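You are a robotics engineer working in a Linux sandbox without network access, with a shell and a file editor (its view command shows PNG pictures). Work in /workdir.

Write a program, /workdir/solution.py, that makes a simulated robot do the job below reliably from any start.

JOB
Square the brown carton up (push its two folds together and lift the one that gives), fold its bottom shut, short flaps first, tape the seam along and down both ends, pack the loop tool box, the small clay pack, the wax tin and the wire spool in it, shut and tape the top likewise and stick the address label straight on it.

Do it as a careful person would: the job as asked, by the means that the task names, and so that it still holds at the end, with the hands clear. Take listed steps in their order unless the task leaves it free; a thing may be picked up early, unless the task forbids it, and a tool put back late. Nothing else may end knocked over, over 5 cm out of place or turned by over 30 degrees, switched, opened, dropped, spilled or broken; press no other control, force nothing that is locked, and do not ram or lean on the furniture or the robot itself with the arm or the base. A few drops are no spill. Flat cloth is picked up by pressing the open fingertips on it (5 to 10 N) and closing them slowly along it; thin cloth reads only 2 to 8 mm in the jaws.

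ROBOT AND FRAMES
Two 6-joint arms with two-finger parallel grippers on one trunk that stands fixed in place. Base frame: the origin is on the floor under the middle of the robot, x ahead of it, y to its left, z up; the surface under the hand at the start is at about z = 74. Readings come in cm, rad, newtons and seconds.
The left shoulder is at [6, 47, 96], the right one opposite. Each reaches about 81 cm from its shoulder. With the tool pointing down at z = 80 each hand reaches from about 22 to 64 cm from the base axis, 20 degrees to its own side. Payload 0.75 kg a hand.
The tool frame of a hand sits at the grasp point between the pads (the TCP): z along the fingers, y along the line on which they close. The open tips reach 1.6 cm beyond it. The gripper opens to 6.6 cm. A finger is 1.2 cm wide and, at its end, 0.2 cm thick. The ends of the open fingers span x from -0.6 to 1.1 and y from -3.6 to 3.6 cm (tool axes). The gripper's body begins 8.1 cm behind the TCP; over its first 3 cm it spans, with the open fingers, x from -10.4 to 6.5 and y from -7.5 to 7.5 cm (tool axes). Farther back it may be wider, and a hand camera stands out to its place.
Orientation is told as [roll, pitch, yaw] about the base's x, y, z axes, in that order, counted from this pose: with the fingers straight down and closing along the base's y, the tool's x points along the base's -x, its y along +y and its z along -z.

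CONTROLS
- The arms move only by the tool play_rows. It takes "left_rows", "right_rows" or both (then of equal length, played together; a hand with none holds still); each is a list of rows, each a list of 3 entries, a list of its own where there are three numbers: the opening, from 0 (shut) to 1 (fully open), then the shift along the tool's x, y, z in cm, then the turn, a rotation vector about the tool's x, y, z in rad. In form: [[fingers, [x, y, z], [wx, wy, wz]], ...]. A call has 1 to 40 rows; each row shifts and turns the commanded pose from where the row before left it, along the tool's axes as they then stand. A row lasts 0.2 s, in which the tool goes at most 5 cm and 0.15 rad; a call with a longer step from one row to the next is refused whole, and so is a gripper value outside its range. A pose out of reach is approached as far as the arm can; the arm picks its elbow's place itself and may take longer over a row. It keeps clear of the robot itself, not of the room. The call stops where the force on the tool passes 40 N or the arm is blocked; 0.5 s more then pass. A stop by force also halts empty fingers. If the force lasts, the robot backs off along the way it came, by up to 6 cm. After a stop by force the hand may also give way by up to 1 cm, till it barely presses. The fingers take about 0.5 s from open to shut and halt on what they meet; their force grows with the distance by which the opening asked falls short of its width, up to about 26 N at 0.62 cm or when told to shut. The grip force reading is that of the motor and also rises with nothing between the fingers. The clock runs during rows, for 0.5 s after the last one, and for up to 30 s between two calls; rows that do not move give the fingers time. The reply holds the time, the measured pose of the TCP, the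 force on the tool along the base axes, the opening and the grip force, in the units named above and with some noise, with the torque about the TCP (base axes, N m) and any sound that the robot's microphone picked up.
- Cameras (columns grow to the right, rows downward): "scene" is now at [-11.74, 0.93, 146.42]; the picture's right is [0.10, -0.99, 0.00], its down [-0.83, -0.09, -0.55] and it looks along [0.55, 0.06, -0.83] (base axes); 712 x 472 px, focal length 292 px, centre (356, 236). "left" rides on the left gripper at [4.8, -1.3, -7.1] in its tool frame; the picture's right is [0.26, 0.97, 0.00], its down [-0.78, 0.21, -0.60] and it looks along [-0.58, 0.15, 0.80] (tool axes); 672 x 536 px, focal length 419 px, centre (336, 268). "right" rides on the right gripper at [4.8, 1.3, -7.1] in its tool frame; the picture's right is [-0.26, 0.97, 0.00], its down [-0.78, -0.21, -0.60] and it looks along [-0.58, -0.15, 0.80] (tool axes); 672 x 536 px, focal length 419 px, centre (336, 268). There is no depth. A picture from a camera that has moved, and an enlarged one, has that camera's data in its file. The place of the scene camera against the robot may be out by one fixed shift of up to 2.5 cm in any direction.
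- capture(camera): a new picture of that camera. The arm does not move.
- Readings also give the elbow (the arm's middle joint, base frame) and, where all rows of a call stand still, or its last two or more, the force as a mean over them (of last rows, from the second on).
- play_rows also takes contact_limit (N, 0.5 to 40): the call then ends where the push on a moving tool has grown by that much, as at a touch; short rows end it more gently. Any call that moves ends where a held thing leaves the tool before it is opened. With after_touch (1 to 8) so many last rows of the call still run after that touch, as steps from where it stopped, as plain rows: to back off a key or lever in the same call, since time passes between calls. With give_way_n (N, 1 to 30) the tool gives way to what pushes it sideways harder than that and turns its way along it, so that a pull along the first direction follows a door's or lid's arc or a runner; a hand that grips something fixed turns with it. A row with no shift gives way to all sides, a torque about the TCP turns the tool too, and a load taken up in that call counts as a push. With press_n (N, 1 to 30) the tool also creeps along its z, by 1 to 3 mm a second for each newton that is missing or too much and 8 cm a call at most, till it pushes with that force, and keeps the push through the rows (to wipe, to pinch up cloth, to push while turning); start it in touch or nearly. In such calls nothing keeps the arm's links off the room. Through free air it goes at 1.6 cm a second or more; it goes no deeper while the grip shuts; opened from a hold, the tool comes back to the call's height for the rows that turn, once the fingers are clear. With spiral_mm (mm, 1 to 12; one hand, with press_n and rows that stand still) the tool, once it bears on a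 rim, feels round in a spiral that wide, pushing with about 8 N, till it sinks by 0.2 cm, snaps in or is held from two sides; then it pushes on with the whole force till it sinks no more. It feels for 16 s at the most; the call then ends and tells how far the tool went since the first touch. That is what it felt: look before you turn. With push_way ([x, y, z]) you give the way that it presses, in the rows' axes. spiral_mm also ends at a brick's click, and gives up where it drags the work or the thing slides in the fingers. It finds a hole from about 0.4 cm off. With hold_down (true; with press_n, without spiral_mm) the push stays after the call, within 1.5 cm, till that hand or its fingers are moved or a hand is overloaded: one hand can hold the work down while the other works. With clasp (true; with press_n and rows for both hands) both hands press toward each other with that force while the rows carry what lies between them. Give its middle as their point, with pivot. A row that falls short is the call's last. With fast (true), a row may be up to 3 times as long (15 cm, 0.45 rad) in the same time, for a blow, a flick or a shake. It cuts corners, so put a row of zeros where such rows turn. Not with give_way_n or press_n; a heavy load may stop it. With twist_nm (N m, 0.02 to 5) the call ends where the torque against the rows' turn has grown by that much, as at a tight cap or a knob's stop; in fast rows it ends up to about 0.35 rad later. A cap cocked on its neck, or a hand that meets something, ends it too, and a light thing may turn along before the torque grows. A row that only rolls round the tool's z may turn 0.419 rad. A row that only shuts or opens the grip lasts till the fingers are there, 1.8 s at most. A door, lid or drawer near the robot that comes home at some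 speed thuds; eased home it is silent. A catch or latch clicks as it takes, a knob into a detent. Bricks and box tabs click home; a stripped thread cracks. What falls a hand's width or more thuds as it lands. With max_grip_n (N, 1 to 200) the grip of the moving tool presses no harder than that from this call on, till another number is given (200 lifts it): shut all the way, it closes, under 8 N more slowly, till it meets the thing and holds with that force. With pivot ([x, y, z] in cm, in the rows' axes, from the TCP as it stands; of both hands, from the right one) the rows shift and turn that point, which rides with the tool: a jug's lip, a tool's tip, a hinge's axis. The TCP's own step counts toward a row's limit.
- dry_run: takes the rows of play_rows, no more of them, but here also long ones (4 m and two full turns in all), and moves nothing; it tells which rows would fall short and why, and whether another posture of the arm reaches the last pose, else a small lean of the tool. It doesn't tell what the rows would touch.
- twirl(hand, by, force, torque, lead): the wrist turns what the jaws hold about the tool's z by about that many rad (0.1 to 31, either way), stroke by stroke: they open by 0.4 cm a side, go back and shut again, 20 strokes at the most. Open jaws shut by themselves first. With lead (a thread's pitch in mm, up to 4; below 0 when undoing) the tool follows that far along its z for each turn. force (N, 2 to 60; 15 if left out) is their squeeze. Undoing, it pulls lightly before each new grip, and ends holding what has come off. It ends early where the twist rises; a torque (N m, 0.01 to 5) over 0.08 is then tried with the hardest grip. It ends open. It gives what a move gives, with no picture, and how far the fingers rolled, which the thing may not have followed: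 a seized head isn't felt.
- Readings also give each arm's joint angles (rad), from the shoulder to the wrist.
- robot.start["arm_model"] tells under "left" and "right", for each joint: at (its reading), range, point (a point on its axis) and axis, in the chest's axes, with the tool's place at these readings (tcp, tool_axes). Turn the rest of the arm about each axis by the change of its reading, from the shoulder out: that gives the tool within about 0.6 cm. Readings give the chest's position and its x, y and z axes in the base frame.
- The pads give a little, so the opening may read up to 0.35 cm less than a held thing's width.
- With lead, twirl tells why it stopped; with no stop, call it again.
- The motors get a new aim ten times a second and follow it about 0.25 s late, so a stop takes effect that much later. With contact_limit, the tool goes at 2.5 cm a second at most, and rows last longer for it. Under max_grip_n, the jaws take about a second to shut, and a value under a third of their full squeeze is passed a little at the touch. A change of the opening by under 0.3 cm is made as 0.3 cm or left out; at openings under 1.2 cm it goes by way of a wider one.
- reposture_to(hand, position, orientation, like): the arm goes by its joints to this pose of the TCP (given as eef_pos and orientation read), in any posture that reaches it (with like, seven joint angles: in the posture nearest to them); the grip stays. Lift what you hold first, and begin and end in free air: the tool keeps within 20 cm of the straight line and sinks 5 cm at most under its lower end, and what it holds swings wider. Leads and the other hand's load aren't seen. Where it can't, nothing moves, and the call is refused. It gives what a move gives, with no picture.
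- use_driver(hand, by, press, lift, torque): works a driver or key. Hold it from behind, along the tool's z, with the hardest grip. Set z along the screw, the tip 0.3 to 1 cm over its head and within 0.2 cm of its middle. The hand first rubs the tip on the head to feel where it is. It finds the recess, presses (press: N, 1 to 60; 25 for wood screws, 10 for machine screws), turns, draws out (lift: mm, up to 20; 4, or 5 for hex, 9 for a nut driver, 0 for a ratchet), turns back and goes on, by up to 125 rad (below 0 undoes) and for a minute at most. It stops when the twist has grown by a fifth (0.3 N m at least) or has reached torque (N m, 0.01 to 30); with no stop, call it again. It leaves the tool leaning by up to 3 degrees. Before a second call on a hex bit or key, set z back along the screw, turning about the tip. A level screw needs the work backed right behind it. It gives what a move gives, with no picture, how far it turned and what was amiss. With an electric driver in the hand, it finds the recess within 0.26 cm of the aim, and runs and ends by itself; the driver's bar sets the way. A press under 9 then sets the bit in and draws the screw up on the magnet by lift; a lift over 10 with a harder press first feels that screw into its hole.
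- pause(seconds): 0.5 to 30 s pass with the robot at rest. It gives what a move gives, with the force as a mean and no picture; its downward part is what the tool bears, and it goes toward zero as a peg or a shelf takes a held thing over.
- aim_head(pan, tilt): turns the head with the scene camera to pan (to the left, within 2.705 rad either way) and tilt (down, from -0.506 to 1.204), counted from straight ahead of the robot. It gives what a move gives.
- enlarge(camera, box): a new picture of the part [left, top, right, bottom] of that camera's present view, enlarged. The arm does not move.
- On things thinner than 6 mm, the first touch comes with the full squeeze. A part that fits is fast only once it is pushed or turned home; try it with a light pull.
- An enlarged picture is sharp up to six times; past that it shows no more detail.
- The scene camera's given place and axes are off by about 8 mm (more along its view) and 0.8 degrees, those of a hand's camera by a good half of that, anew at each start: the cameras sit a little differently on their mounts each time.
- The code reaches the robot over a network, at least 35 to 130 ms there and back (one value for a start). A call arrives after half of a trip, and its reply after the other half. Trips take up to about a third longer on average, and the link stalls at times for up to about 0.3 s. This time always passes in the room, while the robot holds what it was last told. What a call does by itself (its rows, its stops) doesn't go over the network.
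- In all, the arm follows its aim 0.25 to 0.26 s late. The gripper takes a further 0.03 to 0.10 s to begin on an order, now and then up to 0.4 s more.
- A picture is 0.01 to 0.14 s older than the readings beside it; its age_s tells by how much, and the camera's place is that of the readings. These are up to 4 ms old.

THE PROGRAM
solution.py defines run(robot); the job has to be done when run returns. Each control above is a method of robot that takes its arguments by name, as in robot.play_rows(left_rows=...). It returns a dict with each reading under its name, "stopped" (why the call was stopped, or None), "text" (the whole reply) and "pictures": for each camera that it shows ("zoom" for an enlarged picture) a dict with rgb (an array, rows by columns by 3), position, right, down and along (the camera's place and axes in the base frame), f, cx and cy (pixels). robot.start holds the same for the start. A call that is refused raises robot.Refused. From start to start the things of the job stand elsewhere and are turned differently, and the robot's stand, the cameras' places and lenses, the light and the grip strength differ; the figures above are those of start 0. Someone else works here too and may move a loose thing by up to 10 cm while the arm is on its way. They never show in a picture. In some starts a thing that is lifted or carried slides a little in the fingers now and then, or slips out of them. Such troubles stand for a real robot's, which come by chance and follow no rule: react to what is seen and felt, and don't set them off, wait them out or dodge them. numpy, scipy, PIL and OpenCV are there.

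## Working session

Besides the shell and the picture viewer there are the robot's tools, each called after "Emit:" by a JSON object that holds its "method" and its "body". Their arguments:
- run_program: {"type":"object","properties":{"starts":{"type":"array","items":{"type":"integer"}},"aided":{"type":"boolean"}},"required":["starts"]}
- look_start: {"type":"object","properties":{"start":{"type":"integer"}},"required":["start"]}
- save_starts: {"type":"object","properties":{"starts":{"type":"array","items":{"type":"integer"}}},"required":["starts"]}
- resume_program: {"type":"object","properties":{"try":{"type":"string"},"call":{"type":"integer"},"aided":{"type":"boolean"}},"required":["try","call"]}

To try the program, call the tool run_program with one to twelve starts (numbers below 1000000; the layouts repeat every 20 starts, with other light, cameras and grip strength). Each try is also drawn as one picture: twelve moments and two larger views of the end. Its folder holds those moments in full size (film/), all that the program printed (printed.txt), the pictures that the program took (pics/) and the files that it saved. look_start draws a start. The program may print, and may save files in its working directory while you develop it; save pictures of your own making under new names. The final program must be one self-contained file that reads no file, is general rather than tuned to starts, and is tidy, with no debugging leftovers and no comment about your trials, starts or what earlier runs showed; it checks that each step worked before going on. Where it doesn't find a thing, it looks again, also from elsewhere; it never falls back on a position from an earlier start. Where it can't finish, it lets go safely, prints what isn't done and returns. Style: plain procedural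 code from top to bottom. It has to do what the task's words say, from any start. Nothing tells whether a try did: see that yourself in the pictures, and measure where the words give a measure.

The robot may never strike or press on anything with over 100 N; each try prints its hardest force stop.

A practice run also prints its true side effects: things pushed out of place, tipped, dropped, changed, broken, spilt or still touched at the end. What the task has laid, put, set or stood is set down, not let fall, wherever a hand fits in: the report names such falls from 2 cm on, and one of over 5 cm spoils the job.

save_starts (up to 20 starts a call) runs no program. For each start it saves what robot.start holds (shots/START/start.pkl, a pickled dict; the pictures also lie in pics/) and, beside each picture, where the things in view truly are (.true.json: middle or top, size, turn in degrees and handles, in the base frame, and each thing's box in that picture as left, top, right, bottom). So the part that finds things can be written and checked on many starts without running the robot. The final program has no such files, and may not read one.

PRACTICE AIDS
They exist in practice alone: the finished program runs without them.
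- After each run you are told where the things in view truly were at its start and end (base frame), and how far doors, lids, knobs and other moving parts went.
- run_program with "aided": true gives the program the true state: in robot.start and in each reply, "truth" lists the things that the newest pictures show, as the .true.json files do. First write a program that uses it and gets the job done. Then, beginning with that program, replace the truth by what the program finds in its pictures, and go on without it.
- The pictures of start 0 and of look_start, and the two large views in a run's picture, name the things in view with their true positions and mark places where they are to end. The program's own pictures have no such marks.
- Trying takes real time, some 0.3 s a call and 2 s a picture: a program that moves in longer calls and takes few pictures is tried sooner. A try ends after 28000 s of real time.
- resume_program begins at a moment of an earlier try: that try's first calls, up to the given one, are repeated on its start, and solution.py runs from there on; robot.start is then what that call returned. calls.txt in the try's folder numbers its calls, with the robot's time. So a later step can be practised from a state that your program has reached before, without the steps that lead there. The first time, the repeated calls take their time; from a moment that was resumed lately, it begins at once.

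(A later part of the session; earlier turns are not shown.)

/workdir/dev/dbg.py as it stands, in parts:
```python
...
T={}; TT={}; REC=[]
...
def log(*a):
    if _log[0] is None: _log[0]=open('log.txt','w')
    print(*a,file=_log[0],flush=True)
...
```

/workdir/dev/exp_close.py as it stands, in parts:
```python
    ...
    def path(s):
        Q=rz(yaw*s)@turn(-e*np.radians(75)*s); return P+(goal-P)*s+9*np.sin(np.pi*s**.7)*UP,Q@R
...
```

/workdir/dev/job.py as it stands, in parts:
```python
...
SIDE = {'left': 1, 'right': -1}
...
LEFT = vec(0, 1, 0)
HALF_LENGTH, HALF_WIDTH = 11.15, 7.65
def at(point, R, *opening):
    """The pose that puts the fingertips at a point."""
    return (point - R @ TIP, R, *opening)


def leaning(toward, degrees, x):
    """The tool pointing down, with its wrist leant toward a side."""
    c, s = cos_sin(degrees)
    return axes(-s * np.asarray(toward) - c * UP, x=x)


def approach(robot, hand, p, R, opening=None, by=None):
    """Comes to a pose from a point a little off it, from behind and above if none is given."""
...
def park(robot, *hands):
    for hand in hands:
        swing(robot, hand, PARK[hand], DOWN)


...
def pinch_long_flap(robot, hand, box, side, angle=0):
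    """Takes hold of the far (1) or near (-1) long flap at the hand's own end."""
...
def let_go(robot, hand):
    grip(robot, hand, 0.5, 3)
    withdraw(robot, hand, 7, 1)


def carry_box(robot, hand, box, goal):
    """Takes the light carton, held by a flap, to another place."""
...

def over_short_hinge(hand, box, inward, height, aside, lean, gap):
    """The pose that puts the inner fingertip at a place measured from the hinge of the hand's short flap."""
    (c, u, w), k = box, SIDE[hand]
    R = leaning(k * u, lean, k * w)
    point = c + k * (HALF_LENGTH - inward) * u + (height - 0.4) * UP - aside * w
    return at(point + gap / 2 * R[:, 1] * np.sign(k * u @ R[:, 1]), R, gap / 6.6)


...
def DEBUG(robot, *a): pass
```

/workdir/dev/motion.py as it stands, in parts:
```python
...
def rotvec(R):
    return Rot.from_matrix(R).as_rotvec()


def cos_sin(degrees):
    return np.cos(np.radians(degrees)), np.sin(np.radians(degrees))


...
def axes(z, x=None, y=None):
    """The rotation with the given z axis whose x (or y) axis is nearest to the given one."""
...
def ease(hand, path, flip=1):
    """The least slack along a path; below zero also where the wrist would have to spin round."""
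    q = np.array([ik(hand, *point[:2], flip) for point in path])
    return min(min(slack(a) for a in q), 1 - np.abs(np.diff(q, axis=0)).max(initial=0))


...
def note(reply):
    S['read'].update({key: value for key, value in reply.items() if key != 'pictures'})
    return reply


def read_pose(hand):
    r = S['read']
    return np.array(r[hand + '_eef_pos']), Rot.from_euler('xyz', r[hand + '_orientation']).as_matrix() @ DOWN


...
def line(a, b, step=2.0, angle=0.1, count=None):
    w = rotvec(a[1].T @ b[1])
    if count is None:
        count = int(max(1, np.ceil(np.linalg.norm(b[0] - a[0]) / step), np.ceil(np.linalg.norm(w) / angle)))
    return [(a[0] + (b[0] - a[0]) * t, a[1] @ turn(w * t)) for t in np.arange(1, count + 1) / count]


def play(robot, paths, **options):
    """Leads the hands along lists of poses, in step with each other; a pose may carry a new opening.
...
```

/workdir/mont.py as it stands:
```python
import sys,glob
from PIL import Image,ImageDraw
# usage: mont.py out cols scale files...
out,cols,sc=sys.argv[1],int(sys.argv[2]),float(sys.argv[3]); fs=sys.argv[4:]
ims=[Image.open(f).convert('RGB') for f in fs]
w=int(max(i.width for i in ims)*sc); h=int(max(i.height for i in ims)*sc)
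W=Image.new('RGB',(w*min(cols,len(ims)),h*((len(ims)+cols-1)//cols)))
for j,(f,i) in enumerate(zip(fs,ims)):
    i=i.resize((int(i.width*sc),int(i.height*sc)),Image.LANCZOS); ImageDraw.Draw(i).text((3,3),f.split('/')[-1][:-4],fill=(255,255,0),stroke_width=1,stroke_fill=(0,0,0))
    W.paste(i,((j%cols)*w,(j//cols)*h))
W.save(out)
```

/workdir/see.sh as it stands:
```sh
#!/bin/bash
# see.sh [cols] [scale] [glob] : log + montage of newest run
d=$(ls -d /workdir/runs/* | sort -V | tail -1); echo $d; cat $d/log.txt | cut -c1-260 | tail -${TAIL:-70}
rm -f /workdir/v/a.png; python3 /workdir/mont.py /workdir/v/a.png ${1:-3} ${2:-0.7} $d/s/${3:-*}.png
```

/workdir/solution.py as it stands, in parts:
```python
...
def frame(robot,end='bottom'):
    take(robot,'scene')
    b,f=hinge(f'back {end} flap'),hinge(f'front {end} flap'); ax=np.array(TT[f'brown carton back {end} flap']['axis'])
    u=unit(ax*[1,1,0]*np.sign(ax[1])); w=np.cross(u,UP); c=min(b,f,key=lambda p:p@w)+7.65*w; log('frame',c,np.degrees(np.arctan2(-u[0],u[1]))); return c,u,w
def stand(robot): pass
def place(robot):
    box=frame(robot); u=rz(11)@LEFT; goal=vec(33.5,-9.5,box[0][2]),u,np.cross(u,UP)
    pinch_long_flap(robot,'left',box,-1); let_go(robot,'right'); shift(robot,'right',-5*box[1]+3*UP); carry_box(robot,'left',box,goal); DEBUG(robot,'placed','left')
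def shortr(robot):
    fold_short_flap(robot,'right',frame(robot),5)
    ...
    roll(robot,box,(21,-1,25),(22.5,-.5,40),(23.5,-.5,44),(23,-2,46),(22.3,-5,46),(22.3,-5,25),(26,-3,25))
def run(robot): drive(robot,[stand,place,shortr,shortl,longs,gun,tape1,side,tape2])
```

Emit:
{"method": "resume_program", "body": {"try": "058_start6", "call": 157, "aided": true}}

```text
start 6: the program ran to its end; ended at 268 s after 36 calls; force stops 3, the hardest at 48 N; side effects: none; picture: runs/059_start6/film.png
truly, at the start (base frame, cm): brown carton middle [43.0, -10.7, 74.2], turned -80.0 degrees; loop tool box middle [42.2, 18.3, 75.2], turned 100.0 degrees; brown carton inside top [38.9, -11.4, 81.8], turned -80.0 degrees; small clay pack middle [31.9, 14.1, 75.6], turned -54.0 degrees; wax tin middle [39.5, 36.2, 75.3], turned -137.0 degrees; wire spool middle [30.4, 30.6, 75.7], turned 36.0 degrees; address label middle [55.0, 20.1, 81.5], turned -83.0 degrees; brown carton left bottom flap middle [34.3, -8.7, 74.8], turned to 0.0 degrees (shut 90.0, open 0.0); lid middle [41.0, 47.5, 84.6], turned -90.0 degrees; brown carton front bottom flap middle [34.5, -12.2, 74.2], turned to 0.0 degrees (shut 90.0, open 0.0); brown carton left wall middle [42.4, -7.2, 74.8], turned to 2.0 degrees (shut 90.0, open 0.0); brown carton left top flap middle [50.5, -5.8, 74.8], turned to 0.0 degrees (shut 90.0, open 0.0); brown carton front top flap middle [51.5, -9.2, 74.2], turned to 0.0 degrees (shut 90.0, open 0.0); shellac tub middle [41.0, 47.5, 79.4], turned -90.0 degrees; brown carton back bottom flap middle [37.1, -27.0, 75.1], turned to 0.0 degrees (shut 90.0, open 0.0); brown carton back wall middle [45.6, -25.5, 75.1], turned to 178.0 degrees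 (shut 90.0, open 0.0)
truly, at the end (base frame, cm): brown carton middle [27.2, -11.9, 86.4], turned -77.0 degrees; loop tool box middle [42.2, 18.4, 75.2], turned 100.0 degrees; brown carton inside top [34.7, -10.2, 90.6], turned -77.0 degrees; small clay pack middle [32.0, 16.1, 75.6], turned -51.0 degrees; wax tin middle [39.5, 36.2, 75.3], turned -137.0 degrees; wire spool middle [30.4, 30.6, 75.7], turned 36.0 degrees; address label middle [55.0, 20.1, 81.5], turned -83.0 degrees; brown carton left bottom flap middle [32.6, -1.7, 93.9], turned to 35.2 degrees (shut 90.0, open 0.0); brown carton right bottom flap middle [36.6, -17.6, 90.5], turned to 95.1 degrees (shut 90.0, open 0.0); brown carton front bottom flap middle [27.3, -11.9, 95.0], turned to 1.4 degrees (shut 90.0, open 0.0); brown carton right wall middle [37.3, -21.4, 86.4], turned to 87.5 degrees (shut 90.0, open 0.0); brown carton back bottom flap middle [42.3, -9.0, 95.0], turned to -0.4 degrees (shut 90.0, open 0.0); brown carton left wall middle [32.2, 0.4, 86.4], turned to 87.5 degrees (shut 90.0, open 0.0); brown carton back wall middle [42.3, -9.1, 86.4], turned to 92.5 degrees (shut 90.0, open 0.0); brown carton left top flap middle [32.2, 0.4, 78.2], turned to 0.4 degrees (shut 90.0, open 0.0); brown carton front top flap middle [27.2, -11.9, 77.8], turned to 0.6 degrees (shut 90.0, open 0.0)
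truly, parts that move: brown carton left bottom flap turns from 90 (shut) to 0 (open) degrees: 0 at the start, 0 to 35.2 on the way, 35.2 at the end; brown carton front bottom flap turns from 90 (shut) to 0 (open) degrees: 0 at the start, -0.6 to 5.3 on the way, 1.4 at the end; brown carton left wall turns from 90 (shut) to 0 (open) degrees: 2 at the start, 2 to 94.2 on the way, 87.5 at the end; brown carton left top flap turns from 90 (shut) to 0 (open) degrees: 0 at the start, 0 to 0.4 on the way, 0.4 at the end; brown carton front top flap turns from 90 (shut) to 0 (open) degrees: 0 at the start, -8.4 to 1.4 on the way, 0.6 at the end; brown carton back bottom flap turns from 90 (shut) to 0 (open) degrees: 0 at the start, -0.4 to 1 on the way, -0.4 at the end; brown carton back wall turns from 90 (shut) to 0 (open) degrees: 178 at the start, 85.8 to 178 on the way, 92.5 at the end; brown carton right bottom flap turns from 90 (shut) to 0 (open) degrees: 0 at the start, 0 to 168.1 on the way, 95.1 at the end
EXC 
    s(robot)
    ~^^^^^^^
  File "solution.py", line 28, in longs
    take(robot,'scene'); assert min(TT[f'brown carton {k} bottom flap']['now'] for k in ('left','right'))>80
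                                ^^^^^^^^^^^^^^^^^^^^^^^^^^^^^^^^^^^^^^^^^^^^^^^^^^^^^^^^^^^^^^^^^^^^^^^^^^^^
AssertionError
```

```bash
cd /workdir && TAIL=100 ./see.sh 4 0.5 | cut -c1-150
```

```text
/workdir/runs/059_start6
frame [33.72 -9.42 91.2 ] 10.407711312490058
2 r tip [ 30.5 -18.2  95.8] e [ 0.3 -0.4 -0.2] er [-0.  0.  0.] F [-4. -8. -0.] w 0.0 q [ 0.6 -0.   2.   0.6  1.   0.2]
2 bb=1 fb=0 rb=37 ft=0 lt=0 rt=0 bw=89 lw=91 rw=91 ([32.9, -9.7, 90.6], -79.0)
4 r tip [ 31.8 -15.6  92.6] e [-0.   0.2  0.1] er [0. 0. 0.] F [-6. -6.  2.] w 0.0 q [0.8 0.1 1.8 0.3 1.  0.5]
4 bb=0 fb=-0 rb=75 bt=1 ft=-1 lt=0 bw=93 lw=87 ([33.2, -9.4, 90.6], -78.0)
7 r tip [ 33.2 -19.   89.3] e [0.1 0.7 1.4] er [ 2. -0. -1.] F [-1. -0. 30.] w 4.32 q [0.7 0.1 1.9 0.2 1.  0.4]
7 bb=-0 fb=-0 rb=109 bt=2 ft=-2 lt=0 bw=91 lw=89 ([33.3, -9.4, 90.6], -78.0)
8 r tip [ 33.3 -19.8  89.2] e [0.1 0.4 1.1] er [ 1. -1. -1.] F [ 0.  1. 14.] w 1.99 q [0.7 0.1 1.9 0.2 1.  0.4]
8 bb=-0 fb=2 lb=0 rb=137 bt=1 ft=-1 lt=0 bw=86 lw=94 ([33.2, -9.4, 90.6], -78.0)
== done shortr call 169 t 230.8
  [170] STOP stopped in row 2 (right hand): the held thing left the tool; the commanded pose is now the measured one
frame [34.16 -8.92 91.2 ] 12.65255650055797
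2 l tip [30.8 -1.1 98.2] e [1.4 1.2 2.2] er [-0. -2.  1.] F [-7. 33. 13.] w 0.0 q [ 1.1  0.3  1.5  0.2  0.8 -1.9]
2 bb=-0 fb=5 lb=2 rb=152 bt=3 ft=-8 lt=0 bw=96 lw=84 ([34.7, -10.9, 91.4], -79.0)
  [181] STOP stopped in row 2 (left hand): the force on the tool passed its limit at 40 N (the readings are from after the stop); the commanded pose i
4 l tip [31.1 -1.1 98.3] e [0. 0. 0.] er [0. 0. 0.] F [ 3. -1.  6.] w 0.0 q [ 1.   0.3  1.5  0.2  0.8 -1.9]
4 bb=-0 fb=5 lb=2 rb=148 bt=3 ft=-8 lt=0 bw=94 lw=86 ([34.9, -11.1, 91.5], -80.0)
  [183] STOP stopped in row 1 (right hand): the held thing left the tool; the commanded pose is now the measured one
  [184] STOP stopped in row 2 (right hand): the held thing left the tool; the commanded pose is now the measured one
  [185] STOP stopped in row 3 (right hand): the held thing left the tool; the commanded pose is now the measured one
  [186] STOP stopped in row 4 (left hand): the force on the tool passed its limit at 42 N (the readings are from after the stop); the commanded pose i
7 l tip [32.1  0.6 98.5] e [0. 0. 0.] er [0. 0. 0.] F [0. 3. 6.] w 6.12 q [ 1.1  0.4  1.3  0.   1.2 -1.8]
7 bb=-0 fb=5 lb=3 rb=168 bt=1 ft=-2 lt=0 bw=88 lw=92 ([36.0, -12.5, 91.9], -82.0)
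  [188] STOP stopped in row 4 (left hand): the force on the tool passed its limit at 48 N (the readings are from after the stop); the commanded pose i
8 l tip [31.7  1.  95.9] e [0. 0. 0.] er [0. 0. 0.] F [-1.  6. -3.] w 3.25 q [ 1.1  0.4  1.3  0.   1.1 -1.8]
8 bb=-0 fb=4 lb=3 rb=153 bt=1 ft=-0 lt=0 bw=88 lw=92 ([35.8, -11.9, 91.0], -82.0)
rest l tip [ 28.9   2.2 101.3] e [-0.1 -0.4  1.9] er [-2. -1. -0.] F [-0. -1. -2.] w 4.73 q [ 1.1  0.3  1.2  0.1  1.4 -1.8]
rest r tip [ 34.4 -21.4  99.6] e [0.  0.2 0.2] er [ 1.  0. -0.] F [ 0. -0. -3.] w 4.59 q [0.6 0.  1.7 0.2 1.3 0.4]
rest bb=-0 fb=1 lb=35 rb=95 bt=0 ft=1 lt=0 bw=92 lw=88 ([34.7, -10.2, 90.6], -77.0)
== done shortl call 192 t 268.2
Traceback (most recent call last):
  File "/workdir/dev/dbg.py", line 53, in drive
    s(robot)
    ~^^^^^^^
  File "solution.py", line 28, in longs
    take(robot,'scene'); assert min(TT[f'brown carton {k} bottom flap']['now'] for k in ('left','right'))>80
                                ^^^^^^^^^^^^^^^^^^^^^^^^^^^^^^^^^^^^^^^^^^^^^^^^^^^^^^^^^^^^^^^^^^^^^^^^^^^^
AssertionError
Traceback (most recent call last):
  File "/workdir/mont.py", line 5, in <module>
    ims=[Image.open(f).convert('RGB') for f in fs]
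         ~~~~~~~~~~^^^
FileNotFoundError: [Errno 2] No such file or directory: '/workdir/runs/059_start6/s/*.png'
```

View /workdir/v/a.png

```text
The path /workdir/v/a.png does not exist. Please provide a valid path.
```

```bash
cd /workdir && python3 - <<'EOF'
s=open('dev/job.py').read()
s=s.replace("def over_short_hinge(",'''def flare_long_flaps(robot, box, angle):
    """Bends both long flaps outward at once, out of the way of the short flaps and the hands."""
    c, u, w = box

    def arc(hand, a):
        k, (cos, sin) = SIDE[hand], cos_sin(a)
        r = np.interp(a, [0, 90], [6, 5])
        return at(c + k * (HALF_WIDTH + r * sin - 0.9 * cos) * w + (r * cos + 0.3 * sin) * UP, leaning(k * u, 30, k * u))
    for hand in HANDS:
        approach(robot, hand, *arc(hand, -8), 0, 6 * UP + 3 * SIDE[hand] * u)
    play(robot, {hand: [arc(hand, a) for a in np.arange(-4, angle + 1, 4)] for hand in HANDS})
    DEBUG(robot, 'flare', *HANDS)
    note(robot.pause(seconds=4))
    play(robot, {hand: [arc(hand, a) for a in np.arange(angle, angle / 4, -6)] for hand in HANDS})
    play(robot, {hand: line(S[hand]['aim'], (S[hand]['aim'][0] + 8 * UP + 8 * SIDE[hand] * u, S[hand]['aim'][1])) for hand in HANDS})


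def over_short_hinge(''')
open('dev/job.py','w').write(s)
s=open('solution.py').read()
a=s.index('def place(');b=s.index('def shortr(')
s=s[:a]+'''def probe(robot):
    p0,R0=read_pose('right')
    for x in (8,14,17,20,23):
        R=rz(90)@DOWN; path=[(p0,R0),(vec(x,-10,108),R)]+[(vec(x,-10,z),R) for z in np.arange(98,76,-1)]
        rows=[[1,(a[1].T@(b[0]-a[0])).tolist(),rotvec(a[1].T@b[1]).tolist()] for a,b in zip(path,path[1:])]
        log(x,robot.dry_run(right_rows=rows)['text'][:400])
def flare(robot):
    let_go(robot,'right'); park(robot,'right'); probe(robot); S['pics']=1
    box=frame(robot); flare_long_flaps(robot,box,40); DEBUG(robot,'flared'); S['pics']=0
def place(robot):
    box=frame(robot); u=rz(11)@LEFT; goal=vec(33.5,-9.5,box[0][2]),u,np.cross(u,UP)
    pinch_long_flap(robot,'left',box,-1,TT['brown carton front bottom flap']['now']); carry_box(robot,'left',box,goal); DEBUG(robot,'placed','left')
'''+s[b:]
s=s.replace('[stand,place','[stand,flare,place')
open('solution.py','w').write(s)
EOF
echo "036_start6 stand" > resume.txt
```

```text
(no output)
```

Emit:
{"method": "resume_program", "body": {"try": "036_start6", "call": 142, "aided": true}}

```text
start 6: the program ran to its end; ended at 430 s after 144 calls; force stops 2, the hardest at 40 N; side effects: kit carton left bottom is still touched; kit gun is still touched; picture: runs/060_start6/film.png
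truly, at the start (base frame, cm): brown carton middle [43.0, -10.7, 74.2], turned -80.0 degrees; loop tool box middle [42.2, 18.3, 75.2], turned 100.0 degrees; brown carton inside top [38.9, -11.4, 81.8], turned -80.0 degrees; small clay pack middle [31.9, 14.1, 75.6], turned -54.0 degrees; wax tin middle [39.5, 36.2, 75.3], turned -137.0 degrees; wire spool middle [30.4, 30.6, 75.7], turned 36.0 degrees; address label middle [55.0, 20.1, 81.5], turned -83.0 degrees; brown carton left bottom flap middle [34.3, -8.7, 74.8], turned to 0.0 degrees (shut 90.0, open 0.0); lid middle [41.0, 47.5, 84.6], turned -90.0 degrees; brown carton front bottom flap middle [34.5, -12.2, 74.2], turned to 0.0 degrees (shut 90.0, open 0.0); brown carton left wall middle [42.4, -7.2, 74.8], turned to 2.0 degrees (shut 90.0, open 0.0); brown carton left top flap middle [50.5, -5.8, 74.8], turned to 0.0 degrees (shut 90.0, open 0.0); brown carton front top flap middle [51.5, -9.2, 74.2], turned to 0.0 degrees (shut 90.0, open 0.0); shellac tub middle [41.0, 47.5, 79.4], turned -90.0 degrees; brown carton back bottom flap middle [37.1, -27.0, 75.1], turned to 0.0 degrees (shut 90.0, open 0.0); brown carton back wall middle [45.6, -25.5, 75.1], turned to 178.0 degrees (shut 90.0, open 0.0)
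truly, at the end (base frame, cm): brown carton middle [25.0, -10.9, 86.4], turned -103.0 degrees; loop tool box middle [42.2, 18.4, 75.2], turned 100.0 degrees; small clay pack middle [32.0, 16.1, 75.6], turned -51.0 degrees; wax tin middle [39.5, 36.2, 75.3], turned -137.0 degrees; wire spool middle [30.4, 30.6, 75.7], turned 36.0 degrees; address label middle [55.0, 20.1, 81.5], turned -83.0 degrees; brown carton left bottom flap middle [34.3, -5.2, 90.1], turned to 101.1 degrees (shut 90.0, open 0.0); brown carton left wall middle [35.1, -1.5, 86.4], turned to 91.6 degrees (shut 90.0, open 0.0); red tape gun middle [32.0, 8.3, 93.1], turned -77.0 degrees; brown carton back bottom flap middle [40.0, -13.9, 95.0], turned to 2.0 degrees (shut 90.0, open 0.0); brown carton back wall middle [40.1, -13.9, 86.4], turned to 88.4 degrees (shut 90.0, open 0.0); brown carton left top flap middle [35.0, -1.5, 78.2], turned to 0.3 degrees (shut 90.0, open 0.0); brown carton front bottom flap middle [27.2, -11.4, 94.3], turned to 35.7 degrees (shut 90.0, open 0.0); brown carton right bottom flap middle [30.8, -19.6, 90.4], turned to 96.1 degrees (shut 90.0, open 0.0); brown carton front top flap middle [25.1, -10.9, 77.8], turned to 1.3 degrees (shut 90.0, open 0.0); brown carton right wall middle [30.1, -23.3, 86.4], turned to 91.6 degrees (shut 90.0, open 0.0)
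truly, parts that move: brown carton left bottom flap turns from 90 (shut) to 0 (open) degrees: 0 at the start, 0 to 159.6 on the way, 101.1 at the end; brown carton front bottom flap turns from 90 (shut) to 0 (open) degrees: 0 at the start, -19.6 to 79.2 on the way, 35.7 at the end; brown carton left wall turns from 90 (shut) to 0 (open) degrees: 2 at the start, 2 to 102.2 on the way, 91.6 at the end; brown carton left top flap turns from 90 (shut) to 0 (open) degrees: 0 at the start, 0 to 0.4 on the way, 0.3 at the end; brown carton front top flap turns from 90 (shut) to 0 (open) degrees: 0 at the start, -1 to 8.5 on the way, 1.3 at the end; brown carton back bottom flap turns from 90 (shut) to 0 (open) degrees: 0 at the start, -13.9 to 8 on the way, 2 at the end; brown carton back wall turns from 90 (shut) to 0 (open) degrees: 178 at the start, 77.8 to 178 on the way, 88.4 at the end; brown carton right bottom flap turns from 90 (shut) to 0 (open) degrees: 0 at the start, 0 to 158.9 on the way, 96.1 at the end
```

```bash
cd /workdir && TAIL=120 ./see.sh 4 0.5 | cut -c1-250
```

```text
/workdir/runs/060_start6
8 right hand would fall short: row 15, 16, 17, 18, 19, 20, 21, 22, 23 (row 15: the arm would meet the robot's body; short by 0.6 cm and 0.0 rad; no clear posture reaches the last pose from here)
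14 right hand would fall short: row 15, 16, 17, 18, 19, 20, 21, 22, 23 (row 15: the arm would meet the robot's body; short by 0.6 cm and 0.0 rad; no clear posture reaches the last pose from here)
17 right hand would fall short: row 15, 16, 17, 18, 19, 20, 21, 22, 23 (row 15: the arm would meet the robot's body; short by 0.5 cm and 0.0 rad; no clear posture reaches the last pose from here)
20 right hand would fall short: row 17, 18, 19, 20, 21, 22, 23 (row 17: the arm would meet the robot's body; short by 1.1 cm and 0.0 rad; no clear posture reaches the last pose from here; it does with the tool turned by [0.0, 0.524, 0.0] rad about th
23 every row is in reach
frame [ 36.59 -11.82  91.2 ] 15.004920382860224
flare l tip [44.4 -8.7 97.6] e [-2.3  0.4  1.9] er [-3. -1. -1.] F [-1. -6.  4.] w 0.0 q [ 0.9  1.   0.4  0.2  1.3 -0.4]
flare r tip [ 27.  -14.5  96.2] e [0.6 0.  0.6] er [ 1. -1. -1.] F [10.  4.  4.] w 0.0 q [ 0.8 -0.1  2.   0.6  1.  -1.3]
flare bb=-14 fb=-19 lb=0 rb=0 bt=-0 ft=3 bw=82 lw=98 rw=98 ([35.0, -13.4, 90.6], -90.0)
flared l tip [ 42.6  -2.5 107.5] e [-0.1 -0.5  2.6] er [-2. -1. -0.] F [ 5. -8.  4.] w 0.0 q [ 0.9  0.6  0.6  0.2  1.4 -0.5]
flared r tip [ 30.5 -21.7 104.7] e [-0.1  0.  -0.1] er [0. 0. 0.] F [ 0.  1. -3.] w 0.0 q [ 0.5 -0.2  1.8  0.5  1.4 -1.4]
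flared bb=-1 fb=-8 lb=0 rb=0 ft=1 rt=0 bw=86 lw=94 rw=94 ([35.0, -13.1, 90.6], -95.0)
== done flare call 167 t 227.9
frame [ 35.92 -12.79  91.2 ] -5.142764557884242
placed l tip [24.3 -6.4 96.2] e [-0.1 -0.1 -0. ] er [-0. -0. -0.] F [ 2. -7.  0.] w 0.24 q [ 1.3  0.3  1.6 -0.1  0.6  3. ]
placed bb=-1 fb=-8 lb=0 rb=0 ft=1 lt=0 bw=99 lw=81 rw=81 ([32.6, -10.0, 90.7], -81.0)
== done place call 175 t 242.7
frame [33.65 -9.78 91.3 ] 9.18054195762615
2 r tip [ 30.1 -18.3  96. ] e [ 0.2 -0.3 -0.1] er [-0. -0. -0.] F [-3. -9. -1.] w 0.0 q [ 0.6 -0.1  2.   0.6  1.   0.2]
2 bb=-1 fb=-8 lb=0 rb=32 ft=1 rt=0 bw=78 lw=102 rw=102 ([32.6, -9.7, 90.6], -80.0)
4 r tip [ 31.6 -16.   92.9] e [-0.   0.2  0.3] er [ 1. -0.  0.] F [-6. -4.  3.] w 0.0 q [0.8 0.1 1.9 0.3 1.  0.5]
4 bb=-1 fb=-8 lb=0 rb=71 ft=-1 rt=0 bw=92 lw=88 rw=88 ([32.8, -9.3, 90.6], -78.0)
7 r tip [ 32.8 -19.4  89.2] e [0.  0.7 1.2] er [ 2. -1. -1.] F [ 1.  2. 17.] w 4.2 q [0.7 0.1 2.  0.2 0.9 0.4]
7 bb=-1 fb=-10 lb=0 rb=112 ft=2 rt=0 bw=93 lw=87 rw=87 ([32.8, -9.7, 90.6], -80.0)
  [185] STOP stopped in row 5 (right hand): the held thing left the tool; the commanded pose is now the measured one
8 r tip [ 33.  -20.5  88.6] e [0.1 0.1 0.4] er [ 1. -0. -0.] F [ 4.  4. -0.] w 1.21 q [0.7 0.1 2.  0.2 1.  0.4]
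8 bb=-1 fb=-8 lb=0 rb=158 ft=1 rt=0 bw=90 lw=90 rw=90 ([32.5, -9.6, 90.7], -80.0)
== done shortr call 187 t 260.3
frame [33.32 -9.32 91.3 ] 10.407711312490058
2 l tip [28.9 -2.4 96. ] e [ 0.1  0.1 -0.1] er [ 1. -0. -0.] F [-4. 10. -1.] w 0.0 q [ 1.1  0.3  1.5  0.2  0.8 -2. ]
2 bb=-1 fb=-8 lb=34 rb=158 ft=1 rt=0 bw=92 lw=88 rw=88 ([32.5, -9.9, 90.8], -79.0)
4 l tip [29.7 -4.2 93.2] e [ 0.4 -0.2  0.6] er [-1. -1.  0.] F [-2.  7.  1.] w 0.0 q [ 1.1  0.6  1.2  0.1  1.2 -1.9]
4 bb=-1 fb=-8 lb=68 rb=158 ft=1 rt=0 bw=90 lw=90 rw=90 ([32.7, -10.0, 90.7], -81.0)
7 l tip [29.2 -0.3 88.6] e [ 0.1 -0.4  0.6] er [-1. -1. -0.] F [ 0. -1.  6.] w 4.22 q [ 1.1  0.5  1.4  0.   1.1 -1.9]
7 bb=-1 fb=-8 lb=122 rb=159 lt=0 rt=0 bw=90 lw=90 rw=90 ([32.6, -9.7, 90.7], -81.0)
  [201] STOP stopped in row 5 (left hand): the held thing left the tool; the commanded pose is now the measured one
8 l tip [29.1  0.5 88. ] e [ 0.2 -0.  -0.2] er [ 0. -1. -0.] F [ 3. -8. -0.] w 1.43 q [ 1.1  0.5  1.4  0.   1.1 -1.9]
8 bb=-1 fb=-8 lb=159 rb=155 lt=0 rt=0 bw=90 lw=90 rw=90 ([32.7, -9.8, 90.6], -81.0)
rest l tip [29.1  2.4 99.2] e [ 0.4 -0.1 -0.3] er [ 1. -1.  1.] F [-0. -0. -3.] w 4.51 q [ 1.1  0.4  1.2  0.   1.4 -1.9]
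rest r tip [ 33.1 -22.   99.8] e [-0.1 -0.   0.3] er [ 1. -0.  0.] F [-0.  1. -4.] w 4.51 q [ 0.7 -0.   1.8  0.2  1.3  0.4]
rest bb=-1 fb=-8 lb=94 rb=97 lt=0 rt=0 bw=91 lw=89 rw=89 ([32.7, -9.3, 90.6], -82.0)
== done shortl call 206 t 302.4
frame [33.66 -8.95 91.2 ] 8.615648184164113
20 l tip [41.6 -7.4 96.3] e [ 1.3  0.5 -0.3] er [ 0. -0.  1.] F [11. -7.  0.] w 0.0 q [0.8 0.7 1.  0.6 0.9 0.6]
20 r tip [26.6 -9.8 97. ] e [-0.5  0.2  0.4] er [ 0. -0.  1.] F [-8. -4.  2.] w 0.0 q [ 0.8 -0.1  2.1  0.9  0.7  0.2]
20 bb=7 fb=12 lb=94 rb=97 bt=1 ft=2 bw=93 lw=87 rw=87 ([32.9, -8.7, 90.6], -77.0)
60 l tip [38.2 -8.1 94.2] e [1.  0.4 0.1] er [ 0. -1.  1.] F [ 8. -5.  2.] w 0.0 q [0.9 0.6 1.2 0.7 0.8 0.6]
60 r tip [29.8 -9.2 94.7] e [-0.4  0.3  0.5] er [1. 0. 1.] F [-6. -3.  4.] w 0.0 q [0.7 0.1 2.1 1.  0.7 0. ]
60 bb=4 fb=71 lb=94 rb=97 bt=0 ft=8 bw=93 lw=87 rw=87 ([29.3, -9.5, 91.4], -76.0)
103 l tip [37.4 -8.3 91.4] e [1.4 0.3 1.1] er [-1. -0.  2.] F [5. 2. 8.] w 0.0 q [0.9 0.6 1.3 0.7 0.7 0.5]
103 r tip [31.8 -9.4 91.2] e [ 0.5 -0.1  0.9] er [ 1. -0. -1.] F [ 3. -2.  9.] w 0.0 q [ 0.7  0.1  2.1  1.1  0.6 -0.1]
103 bb=8 fb=78 lb=94 rb=96 bt=0 rt=0 bw=90 lw=90 rw=90 ([28.0, -9.8, 90.5], -73.0)
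frame [29.2  -9.56 91.2 ] 6.34019174590991
held l tip [28.5 -2.7 93.1] e [ 0.1 -0.6  2.8] er [-3. -1.  1.] F [-0.  6. 20.] w 4.56 q [1.  0.3 1.9 1.  0.4 1.9]
held bb=2 fb=60 lb=94 rb=96 bt=2 ft=-0 lt=0 bw=91 lw=89 ([31.0, -9.9, 90.6], -91.0)
== done longs call 237 t 353.9
frame [32.05 -9.58 91.2 ] -0.5729386976834859
ready r tip [ 34.1 -36.5 100. ] e [ 0.1  0.1 -0.1] er [-0.  0.  0.] F [  1.   0. -10.] w 2.18 q [ 1.  -0.2  2.9 -2.1  1.3  0.1]
   roller -3.0 0.0 -5.7 [-0.01, -0.1, -0.09]
ready bb=2 fb=61 lb=94 rb=96 ft=-1 lt=0 bw=91 lw=89 ([31.0, -10.0, 90.6], -91.0)
[ 0.01  0.    0.    0.03 -0.02 -0.02]
== done gun call 252 t 377.4
(1.8, -5.5, -32) r tip [ 34.3 -32.2 100.1] e [ 0.2 -0.4 -0.1] er [-3.  0. -1.] F [ -1. -11.  -1.] w 2.31 q [ 1.2 -0.1  2.8 -1.9  1.4  0.1]
   roller 0.7 0.3 -6.1 [-0.75, 0.19, 0.2]
(1.8, -5.5, -32) bb=2 fb=61 lb=94 rb=96 lt=0 bw=88 lw=92 rw=92 ([31.1, -10.0, 90.6], -91.0)
(1.8, -0.3, -32) r tip [ 34.2 -31.5 105.2] e [ 0.1  0.2 -0.2] er [-4. -0.  0.] F [  1.  -3. -10.] w 2.35 q [ 1.2 -0.3  2.7 -1.9  1.3 -0.2]
   roller 1.1 -0.0 -1.2 [-0.8, -0.17, 0.03]
(1.8, -0.3, -32) bb=2 fb=61 lb=94 rb=96 ft=-1 lt=0 bw=88 lw=92 ([31.1, -10.0, 90.6], -91.0)
(1, 0.6, -15) r tip [ 34.2 -27.3 109.9] e [0.  0.5 0.6] er [-1. -1.  2.] F [-1. -4. -5.] w 2.19 q [ 1.2 -0.3  2.5 -1.8  1.3 -0.7]
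   roller 1.3 0.2 1.1 [-0.02, 0.0, 0.07]
(1, 0.6, -15) bb=2 fb=61 lb=94 rb=96 ft=-1 lt=0 bw=88 lw=92 ([31.1, -10.0, 90.6], -91.0)
(2, 0.3, 0) r tip [ 34.  -21.6 111.1] e [-0.1  0.4  0.6] er [-1. -1.  1.] F [ 0. -7. -5.] w 2.18 q [ 1.3 -0.2  2.3 -1.7  1.4 -1. ]
   roller 2.1 0.1 0.8 [-0.01, -0.03, 0.2]
(2, 0.3, 0) bb=2 fb=61 lb=94 rb=96 ft=-1 lt=0 bw=88 lw=92 ([31.1, -10.0, 90.6], -91.0)
(3, -1, 15) r tip [ 34.1 -15.6 110.2] e [-0.1  0.5  0.9] er [-1. -1.  2.] F [-0. -6. -4.] w 2.18 q [ 1.4  0.   2.1 -1.7  1.4 -1.3]
   roller 3.3 0.4 -0.1 [0.21, 0.05, 0.15]
(3, -1, 15) bb=2 fb=61 lb=94 rb=108 ft=-1 lt=0 bw=88 lw=92 ([31.1, -10.0, 90.6], -91.0)
(10, -1, 15) r tip [ 34.1  -8.7 110.2] e [-0.2  0.4  0.8] er [-1. -2.  2.] F [-0. -7. -3.] w 2.18 q [ 1.4  0.2  1.9 -1.7  1.4 -1.3]
   roller 10.1 0.4 -0.2 [0.1, -0.02, 0.11]
(10, -1, 15) bb=2 fb=61 lb=94 rb=97 ft=-1 lt=0 bw=88 lw=92 ([31.1, -10.0, 90.6], -91.0)
== done tape1 call 264 t 396.4
side l tip [38.5 -2.1 91.8] e [ 0.4 -0.4  2.1] er [-1. -2.  0.] F [ 0. -1.  1.] w 1.6 q [0.7 1.2 0.2 0.8 1.8 1.5]
   roller 10.2 0.3 -0.1 [0.14, -0.02, 0.03]
side bb=2 fb=36 lb=94 rb=96 bt=1 lt=0 bw=92 lw=88 ([32.8, -11.7, 90.6], -103.0)
== done side call 272 t 410.0
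(21, -1, 25) r tip [ 34.2   5.5 110.5] e [-0.2  0.3  1.7] er [-1. -3.  2.] F [ 0. -9. -2.] w 2.18 q [ 1.4  0.7  1.1 -1.6  1.4 -1.8]
   roller 21.0 0.7 0.8 [0.15, -0.2, 0.1]
(21, -1, 25) bb=2 fb=30 lb=99 rb=96 bt=0 lt=0 bw=92 lw=88 ([32.7, -11.7, 90.6], -103.0)
(22.5, -0.5, 40) r tip [ 34.2  11.6 109. ] e [-0.3  0.3  1.6] er [-1. -3.  2.] F [ -2. -14.  -6.] w 2.18 q [ 1.5  1.   0.6 -1.6  1.4 -2.3]
   roller 22.6 0.6 1.3 [0.23, -0.01, 0.08]
(22.5, -0.5, 40) bb=2 fb=36 lb=99 rb=96 bt=0 lt=0 bw=92 lw=88 ([32.6, -11.6, 90.6], -103.0)
(23.5, -0.5, 44) r tip [ 34.1  12.6 108.3] e [-0.4 -0.7  1.6] er [-1. -3.  1.] F [-0.  0. -2.] w 2.18 q [ 1.5  1.1  0.3 -1.6  1.4 -2.5]
   roller 22.6 0.6 1.2 [0.31, -0.02, -0.16]
(23.5, -0.5, 44) bb=2 fb=36 lb=99 rb=96 bt=0 lt=0 bw=92 lw=88 ([32.6, -11.6, 90.6], -103.0)
(23, -2, 46) r tip [ 34.2  13.  106.6] e [-0.4 -0.4  1.9] er [-1. -3.  1.] F [ 1.  0. -2.] w 2.18 q [ 1.5  1.2  0.2 -1.6  1.4 -2.5]
   roller 22.4 0.7 -0.0 [0.26, 0.1, -0.03]
(23, -2, 46) bb=2 fb=36 lb=99 rb=96 bt=0 lt=0 bw=92 lw=88 ([32.6, -11.6, 90.6], -103.0)
(22.3, -5, 46) r tip [ 34.2  13.5 101.4] e [-0.3  0.8 -0.3] er [-3. -3.  2.] F [ 2. 17. -7.] w 2.18 q [ 1.5  1.2  0.4 -1.6  1.4 -2.4]
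   roller 22.2 0.7 -4.7 [0.26, 0.07, -0.15]
(22.3, -5, 46) bb=2 fb=36 lb=99 rb=96 bt=0 lt=0 bw=92 lw=88 ([32.6, -11.6, 90.6], -103.0)
  [283] STOP stopped in row 4 (right hand): the force on the tool passed its limit at 40 N (the readings are from after the stop); the commanded pose is now the me
  [283] TEXT ['the left forearm leant on something, up to 6 N']
(22.3, -5, 25) r tip [34.2 13.  96.6] e [0. 0. 0.] er [0. 0. 0.] F [ -2. -11.  -4.] w 2.35 q [ 1.5  1.2  0.6 -1.6  1.4 -2.2]
   roller 21.9 0.8 -9.6 [0.26, -0.06, -0.01]
(22.3, -5, 25) bb=2 fb=36 lb=98 rb=96 bt=-0 ft=1 lt=0 bw=89 lw=91 
  [285] STOP stopped in row 8 (right hand): the force on the tool passed its limit at 40 N (the readings are from after the stop); the commanded pose is now the me
(26, -3, 25) r tip [34.1 12.8 95.8] e [0. 0. 0.] er [0. 0. 0.] F [ -1. -11.  -3.] w 2.35 q [ 1.5  1.2  0.6 -1.7  1.4 -2.1]
   roller 21.8 1.4 -10.6 [0.27, -0.08, -0.07]
(26, -3, 25) bb=2 fb=36 lb=101 rb=96 bt=-0 ft=1 lt=0 bw=88 lw=92 
== done tape2 call 286 t 429.3
```

View /workdir/v/a.png

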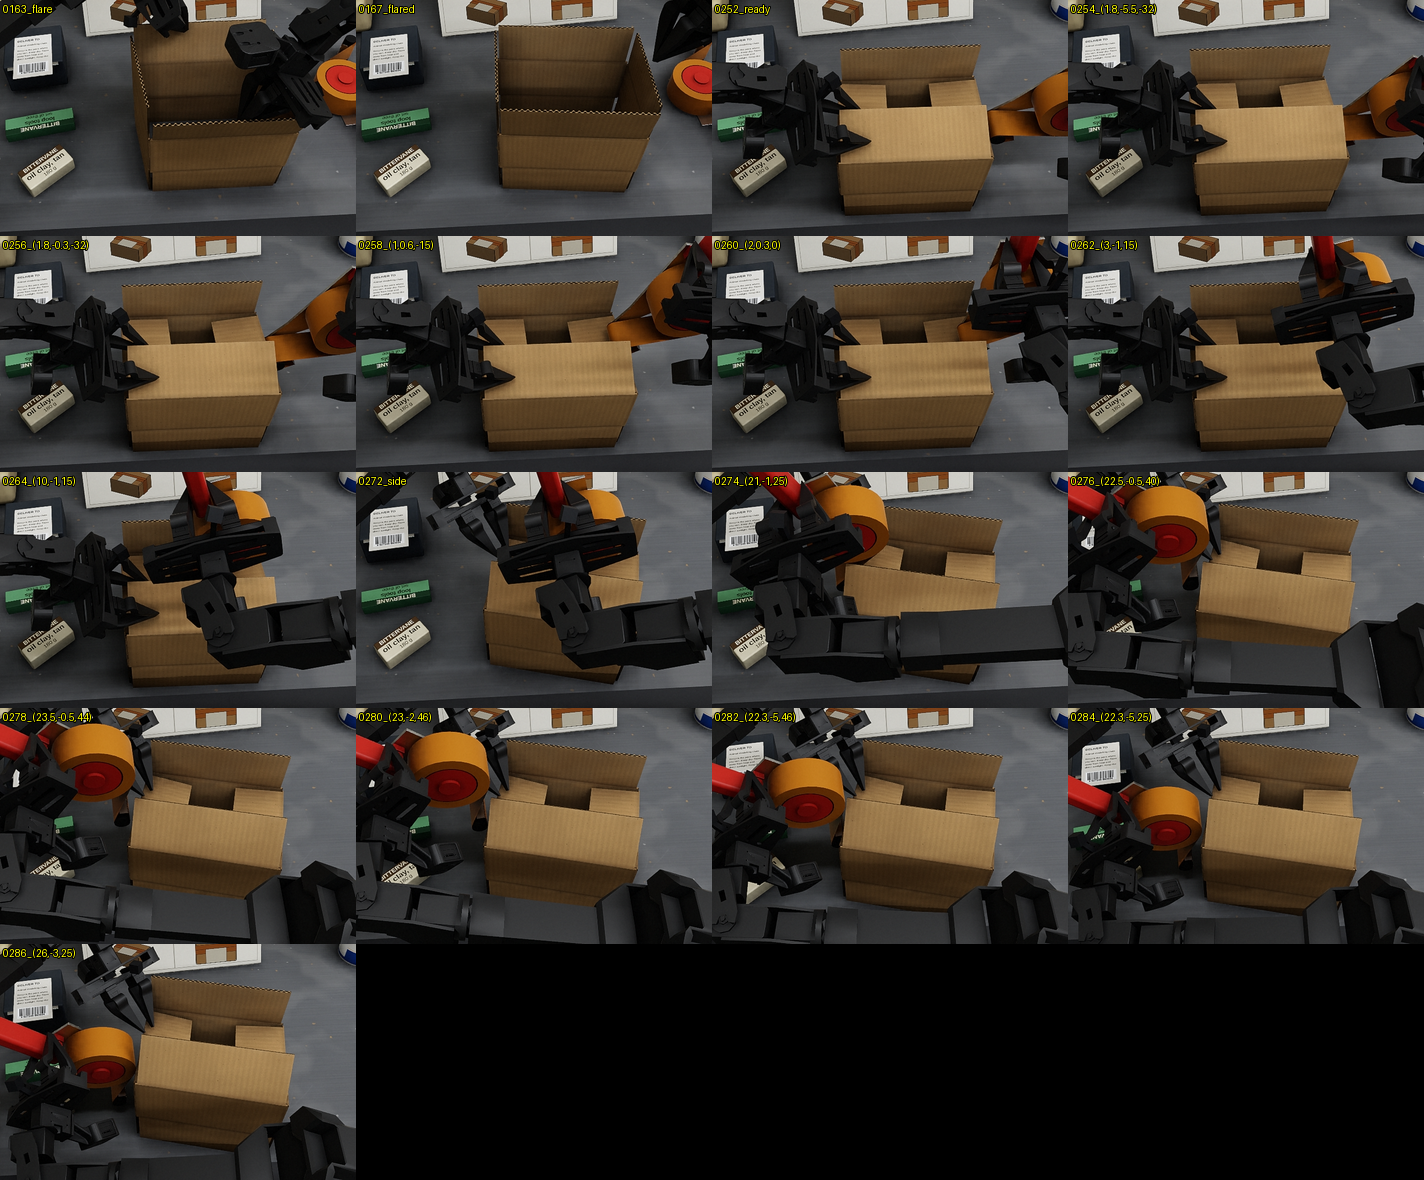

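```bash
cd /workdir && cat > /tmp/t.py <<'EOF'
import sys; sys.path.insert(0,'/workdir/dev')
from job import *
np.set_printoptions(precision=2,suppress=True,linewidth=200)
PTS=np.array([(x,y,z) for x in (-2.5,2.5) for y in (-7.5,7.5) for z in (-8.1,-11)]+[(x,y,z) for x in (-10.4,6.5) for y in (-2.3,2.3) for z in (-8.1,-12)]+[(x,y,z) for x in (-3,3) for y in (-3,3) for z in (-15,-22)])
def plat(p,R):
    P=p+PTS@R.T; return np.maximum(P[:,0]-18,P[:,2]-85).min().round(1)
def pp(hand,box,side,angle,lam,along,xs):
    (c,u,w),k,(cos,sin)=box,SIDE[hand],cos_sin(angle); out=cos*UP-sin*side*w
    cl,sl=cos_sin(lam)
    return c+side*HALF_WIDTH*w+along*k*u+5.5*out, axes(-cl*out-sl*k*u,x=xs*k*u)
for z,A,cx,cy in ((91.2,-30,33.5,-9.5),(84,-55,33.5,-9.5),(84,-55,36,-7)):
  u=rz(11)@LEFT; box=vec(cx,cy,z),u,np.cross(u,UP); print(z,cx,cy)
  for hand in HANDS:
    for side in (1,-1):
      for lam in (35,48):
        s=''
        for xs in (1,-1):
          path=[pp(hand,box,side,a,lam,5,xs) for a in np.linspace(0,A,8)]
          s+=f' | xs {xs} ease {ease(hand,path):.2f} plat {min(plat(*p) for p in path)} {ik(hand,*path[-1]).round(1)}'
        print('  ',hand,side,lam,s)
EOF
python3 /tmp/t.py
```

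```text
91.2 33.5 -9.5
   left 1 35  | xs 1 ease 0.33 plat 16.9 [ 0.7  0.8  0.8  0.8  1.3 -0.6] | xs -1 ease 0.33 plat 16.9 [0.7 0.8 0.8 0.8 1.3 2.5]
   left 1 48  | xs 1 ease 0.45 plat 15.3 [ 0.7  0.7  1.1  1.   1.  -0.9] | xs -1 ease 0.45 plat 15.3 [0.7 0.7 1.1 1.  1.  2.3]
   left -1 35  | xs 1 ease 0.47 plat 11.7 [ 1.4  0.4  1.6 -0.8  0.7  0.4] | xs -1 ease -5.18 plat 10.4 [ 1.4  0.4  1.6 -0.8  0.7 -2.8]
   left -1 48  | xs 1 ease 0.11 plat 10.3 [ 1.4  0.3  1.8 -1.2  0.4  0.8] | xs -1 ease -5.03 plat 7.8 [ 1.4  0.3  1.8 -1.2  0.4 -2.3]
   right 1 35  | xs 1 ease 0.28 plat 17.9 [ 0.5  0.8  0.9  0.7  1.7 -1.1] | xs -1 ease 0.28 plat 17.9 [0.5 0.8 0.9 0.7 1.7 2. ]
   right 1 48  | xs 1 ease 0.43 plat 18.1 [ 0.4  0.7  1.2  0.9  1.6 -1.2] | xs -1 ease 0.43 plat 18.1 [0.4 0.7 1.2 0.9 1.6 1.9]
   right -1 35  | xs 1 ease 0.11 plat 11.7 [ 1.  -0.3  2.5  0.5  0.3 -1.4] | xs -1 ease 0.11 plat 10.4 [ 1.  -0.3  2.5  0.5  0.3  1.7]
   right -1 48  | xs 1 ease 0.29 plat 10.3 [ 0.8 -0.3  2.5  1.5  0.4 -2.5] | xs -1 ease 0.29 plat 7.9 [ 0.8 -0.3  2.5  1.5  0.4  0.6]
84 33.5 -9.5
   left 1 35  | xs 1 ease -0.25 plat 13.1 [ 0.6  1.4  0.2  1.1  1.6 -0.4] | xs -1 ease -0.25 plat 13.1 [0.6 1.4 0.2 1.1 1.6 2.7]
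   left 1 48  | xs 1 ease 0.18 plat 12.8 [ 0.6  1.   0.9  1.3  1.3 -0.8] | xs -1 ease 0.18 plat 12.8 [0.6 1.  0.9 1.3 1.3 2.4]
   left -1 35  | xs 1 ease 0.29 plat -1.0 [ 1.6  0.6  1.7 -1.5  0.9  0.9] | xs -1 ease -4.98 plat -1.0 [ 1.6  0.6  1.7 -1.5  0.9 -2.2]
   left -1 48  | xs 1 ease -0.60 plat -1.9 [ 1.5  0.6  1.8 -1.9  0.8  1.3] | xs -1 ease -3.75 plat -1.9 [ 1.5  0.6  1.8 -1.9  0.8 -1.8]
   right 1 35  | xs 1 ease -0.25 plat 17.1 [ 0.4  1.4  0.2  1.   2.1 -0.7] | xs -1 ease -0.25 plat 17.1 [0.4 1.4 0.2 1.  2.1 2.4]
   right 1 48  | xs 1 ease 0.09 plat 17.4 [ 0.4  1.1  0.7  1.1  1.8 -0.9] | xs -1 ease 0.09 plat 17.4 [0.4 1.1 0.7 1.1 1.8 2.2]
   right -1 35  | xs 1 ease -4.54 plat -1.0 [ 1.2  0.1  2.8 -2.7  0.8  1.8] | xs -1 ease -4.54 plat -1.0 [ 1.2  0.1  2.8 -2.7  0.8 -1.3]
   right -1 48  | xs 1 ease -4.88 plat -1.1 [1.  0.2 2.8 3.  1.  2.1] | xs -1 ease 0.04 plat -1.1 [ 1.   0.2  2.8  3.   1.  -1.1]
84 36 -7
   left 1 35  | xs 1 ease -0.25 plat 15.6 [ 0.6  1.4  0.2  1.1  1.7 -0.4] | xs -1 ease -0.25 plat 15.6 [0.6 1.4 0.2 1.1 1.7 2.7]
   left 1 48  | xs 1 ease 0.15 plat 15.3 [ 0.6  1.1  0.8  1.2  1.3 -0.8] | xs -1 ease 0.15 plat 15.3 [0.6 1.1 0.8 1.2 1.3 2.4]
   left -1 35  | xs 1 ease 0.23 plat -1.0 [ 1.5  0.6  1.8 -1.6  0.8  1. ] | xs -1 ease -4.93 plat -1.0 [ 1.5  0.6  1.8 -1.6  0.8 -2.1]
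   left -1 48  | xs 1 ease -1.76 plat -1.9 [ 1.5  0.5  1.9 -2.   0.8  1.4] | xs -1 ease -2.59 plat -1.9 [ 1.5  0.5  1.9 -2.   0.8 -1.7]
   right 1 35  | xs 1 ease -0.25 plat 19.6 [ 0.5  1.4  0.2  1.   2.1 -0.7] | xs -1 ease -0.25 plat 19.6 [0.5 1.4 0.2 1.  2.1 2.5]
   right 1 48  | xs 1 ease -0.25 plat 19.9 [ 0.4  1.4  0.2  1.1  1.9 -0.7] | xs -1 ease -0.25 plat 19.9 [0.4 1.4 0.2 1.1 1.9 2.5]
   right -1 35  | xs 1 ease -5.03 plat -0.1 [ 1.2  0.2  2.6 -2.8  0.8  1.8] | xs -1 ease -5.03 plat -0.1 [ 1.2  0.2  2.6 -2.8  0.8 -1.3]
   right -1 48  | xs 1 ease -4.87 plat 0.2 [1.  0.2 2.7 3.  0.9 2.1] | xs -1 ease 0.10 plat 0.2 [ 1.   0.2  2.7  3.   0.9 -1. ]
```

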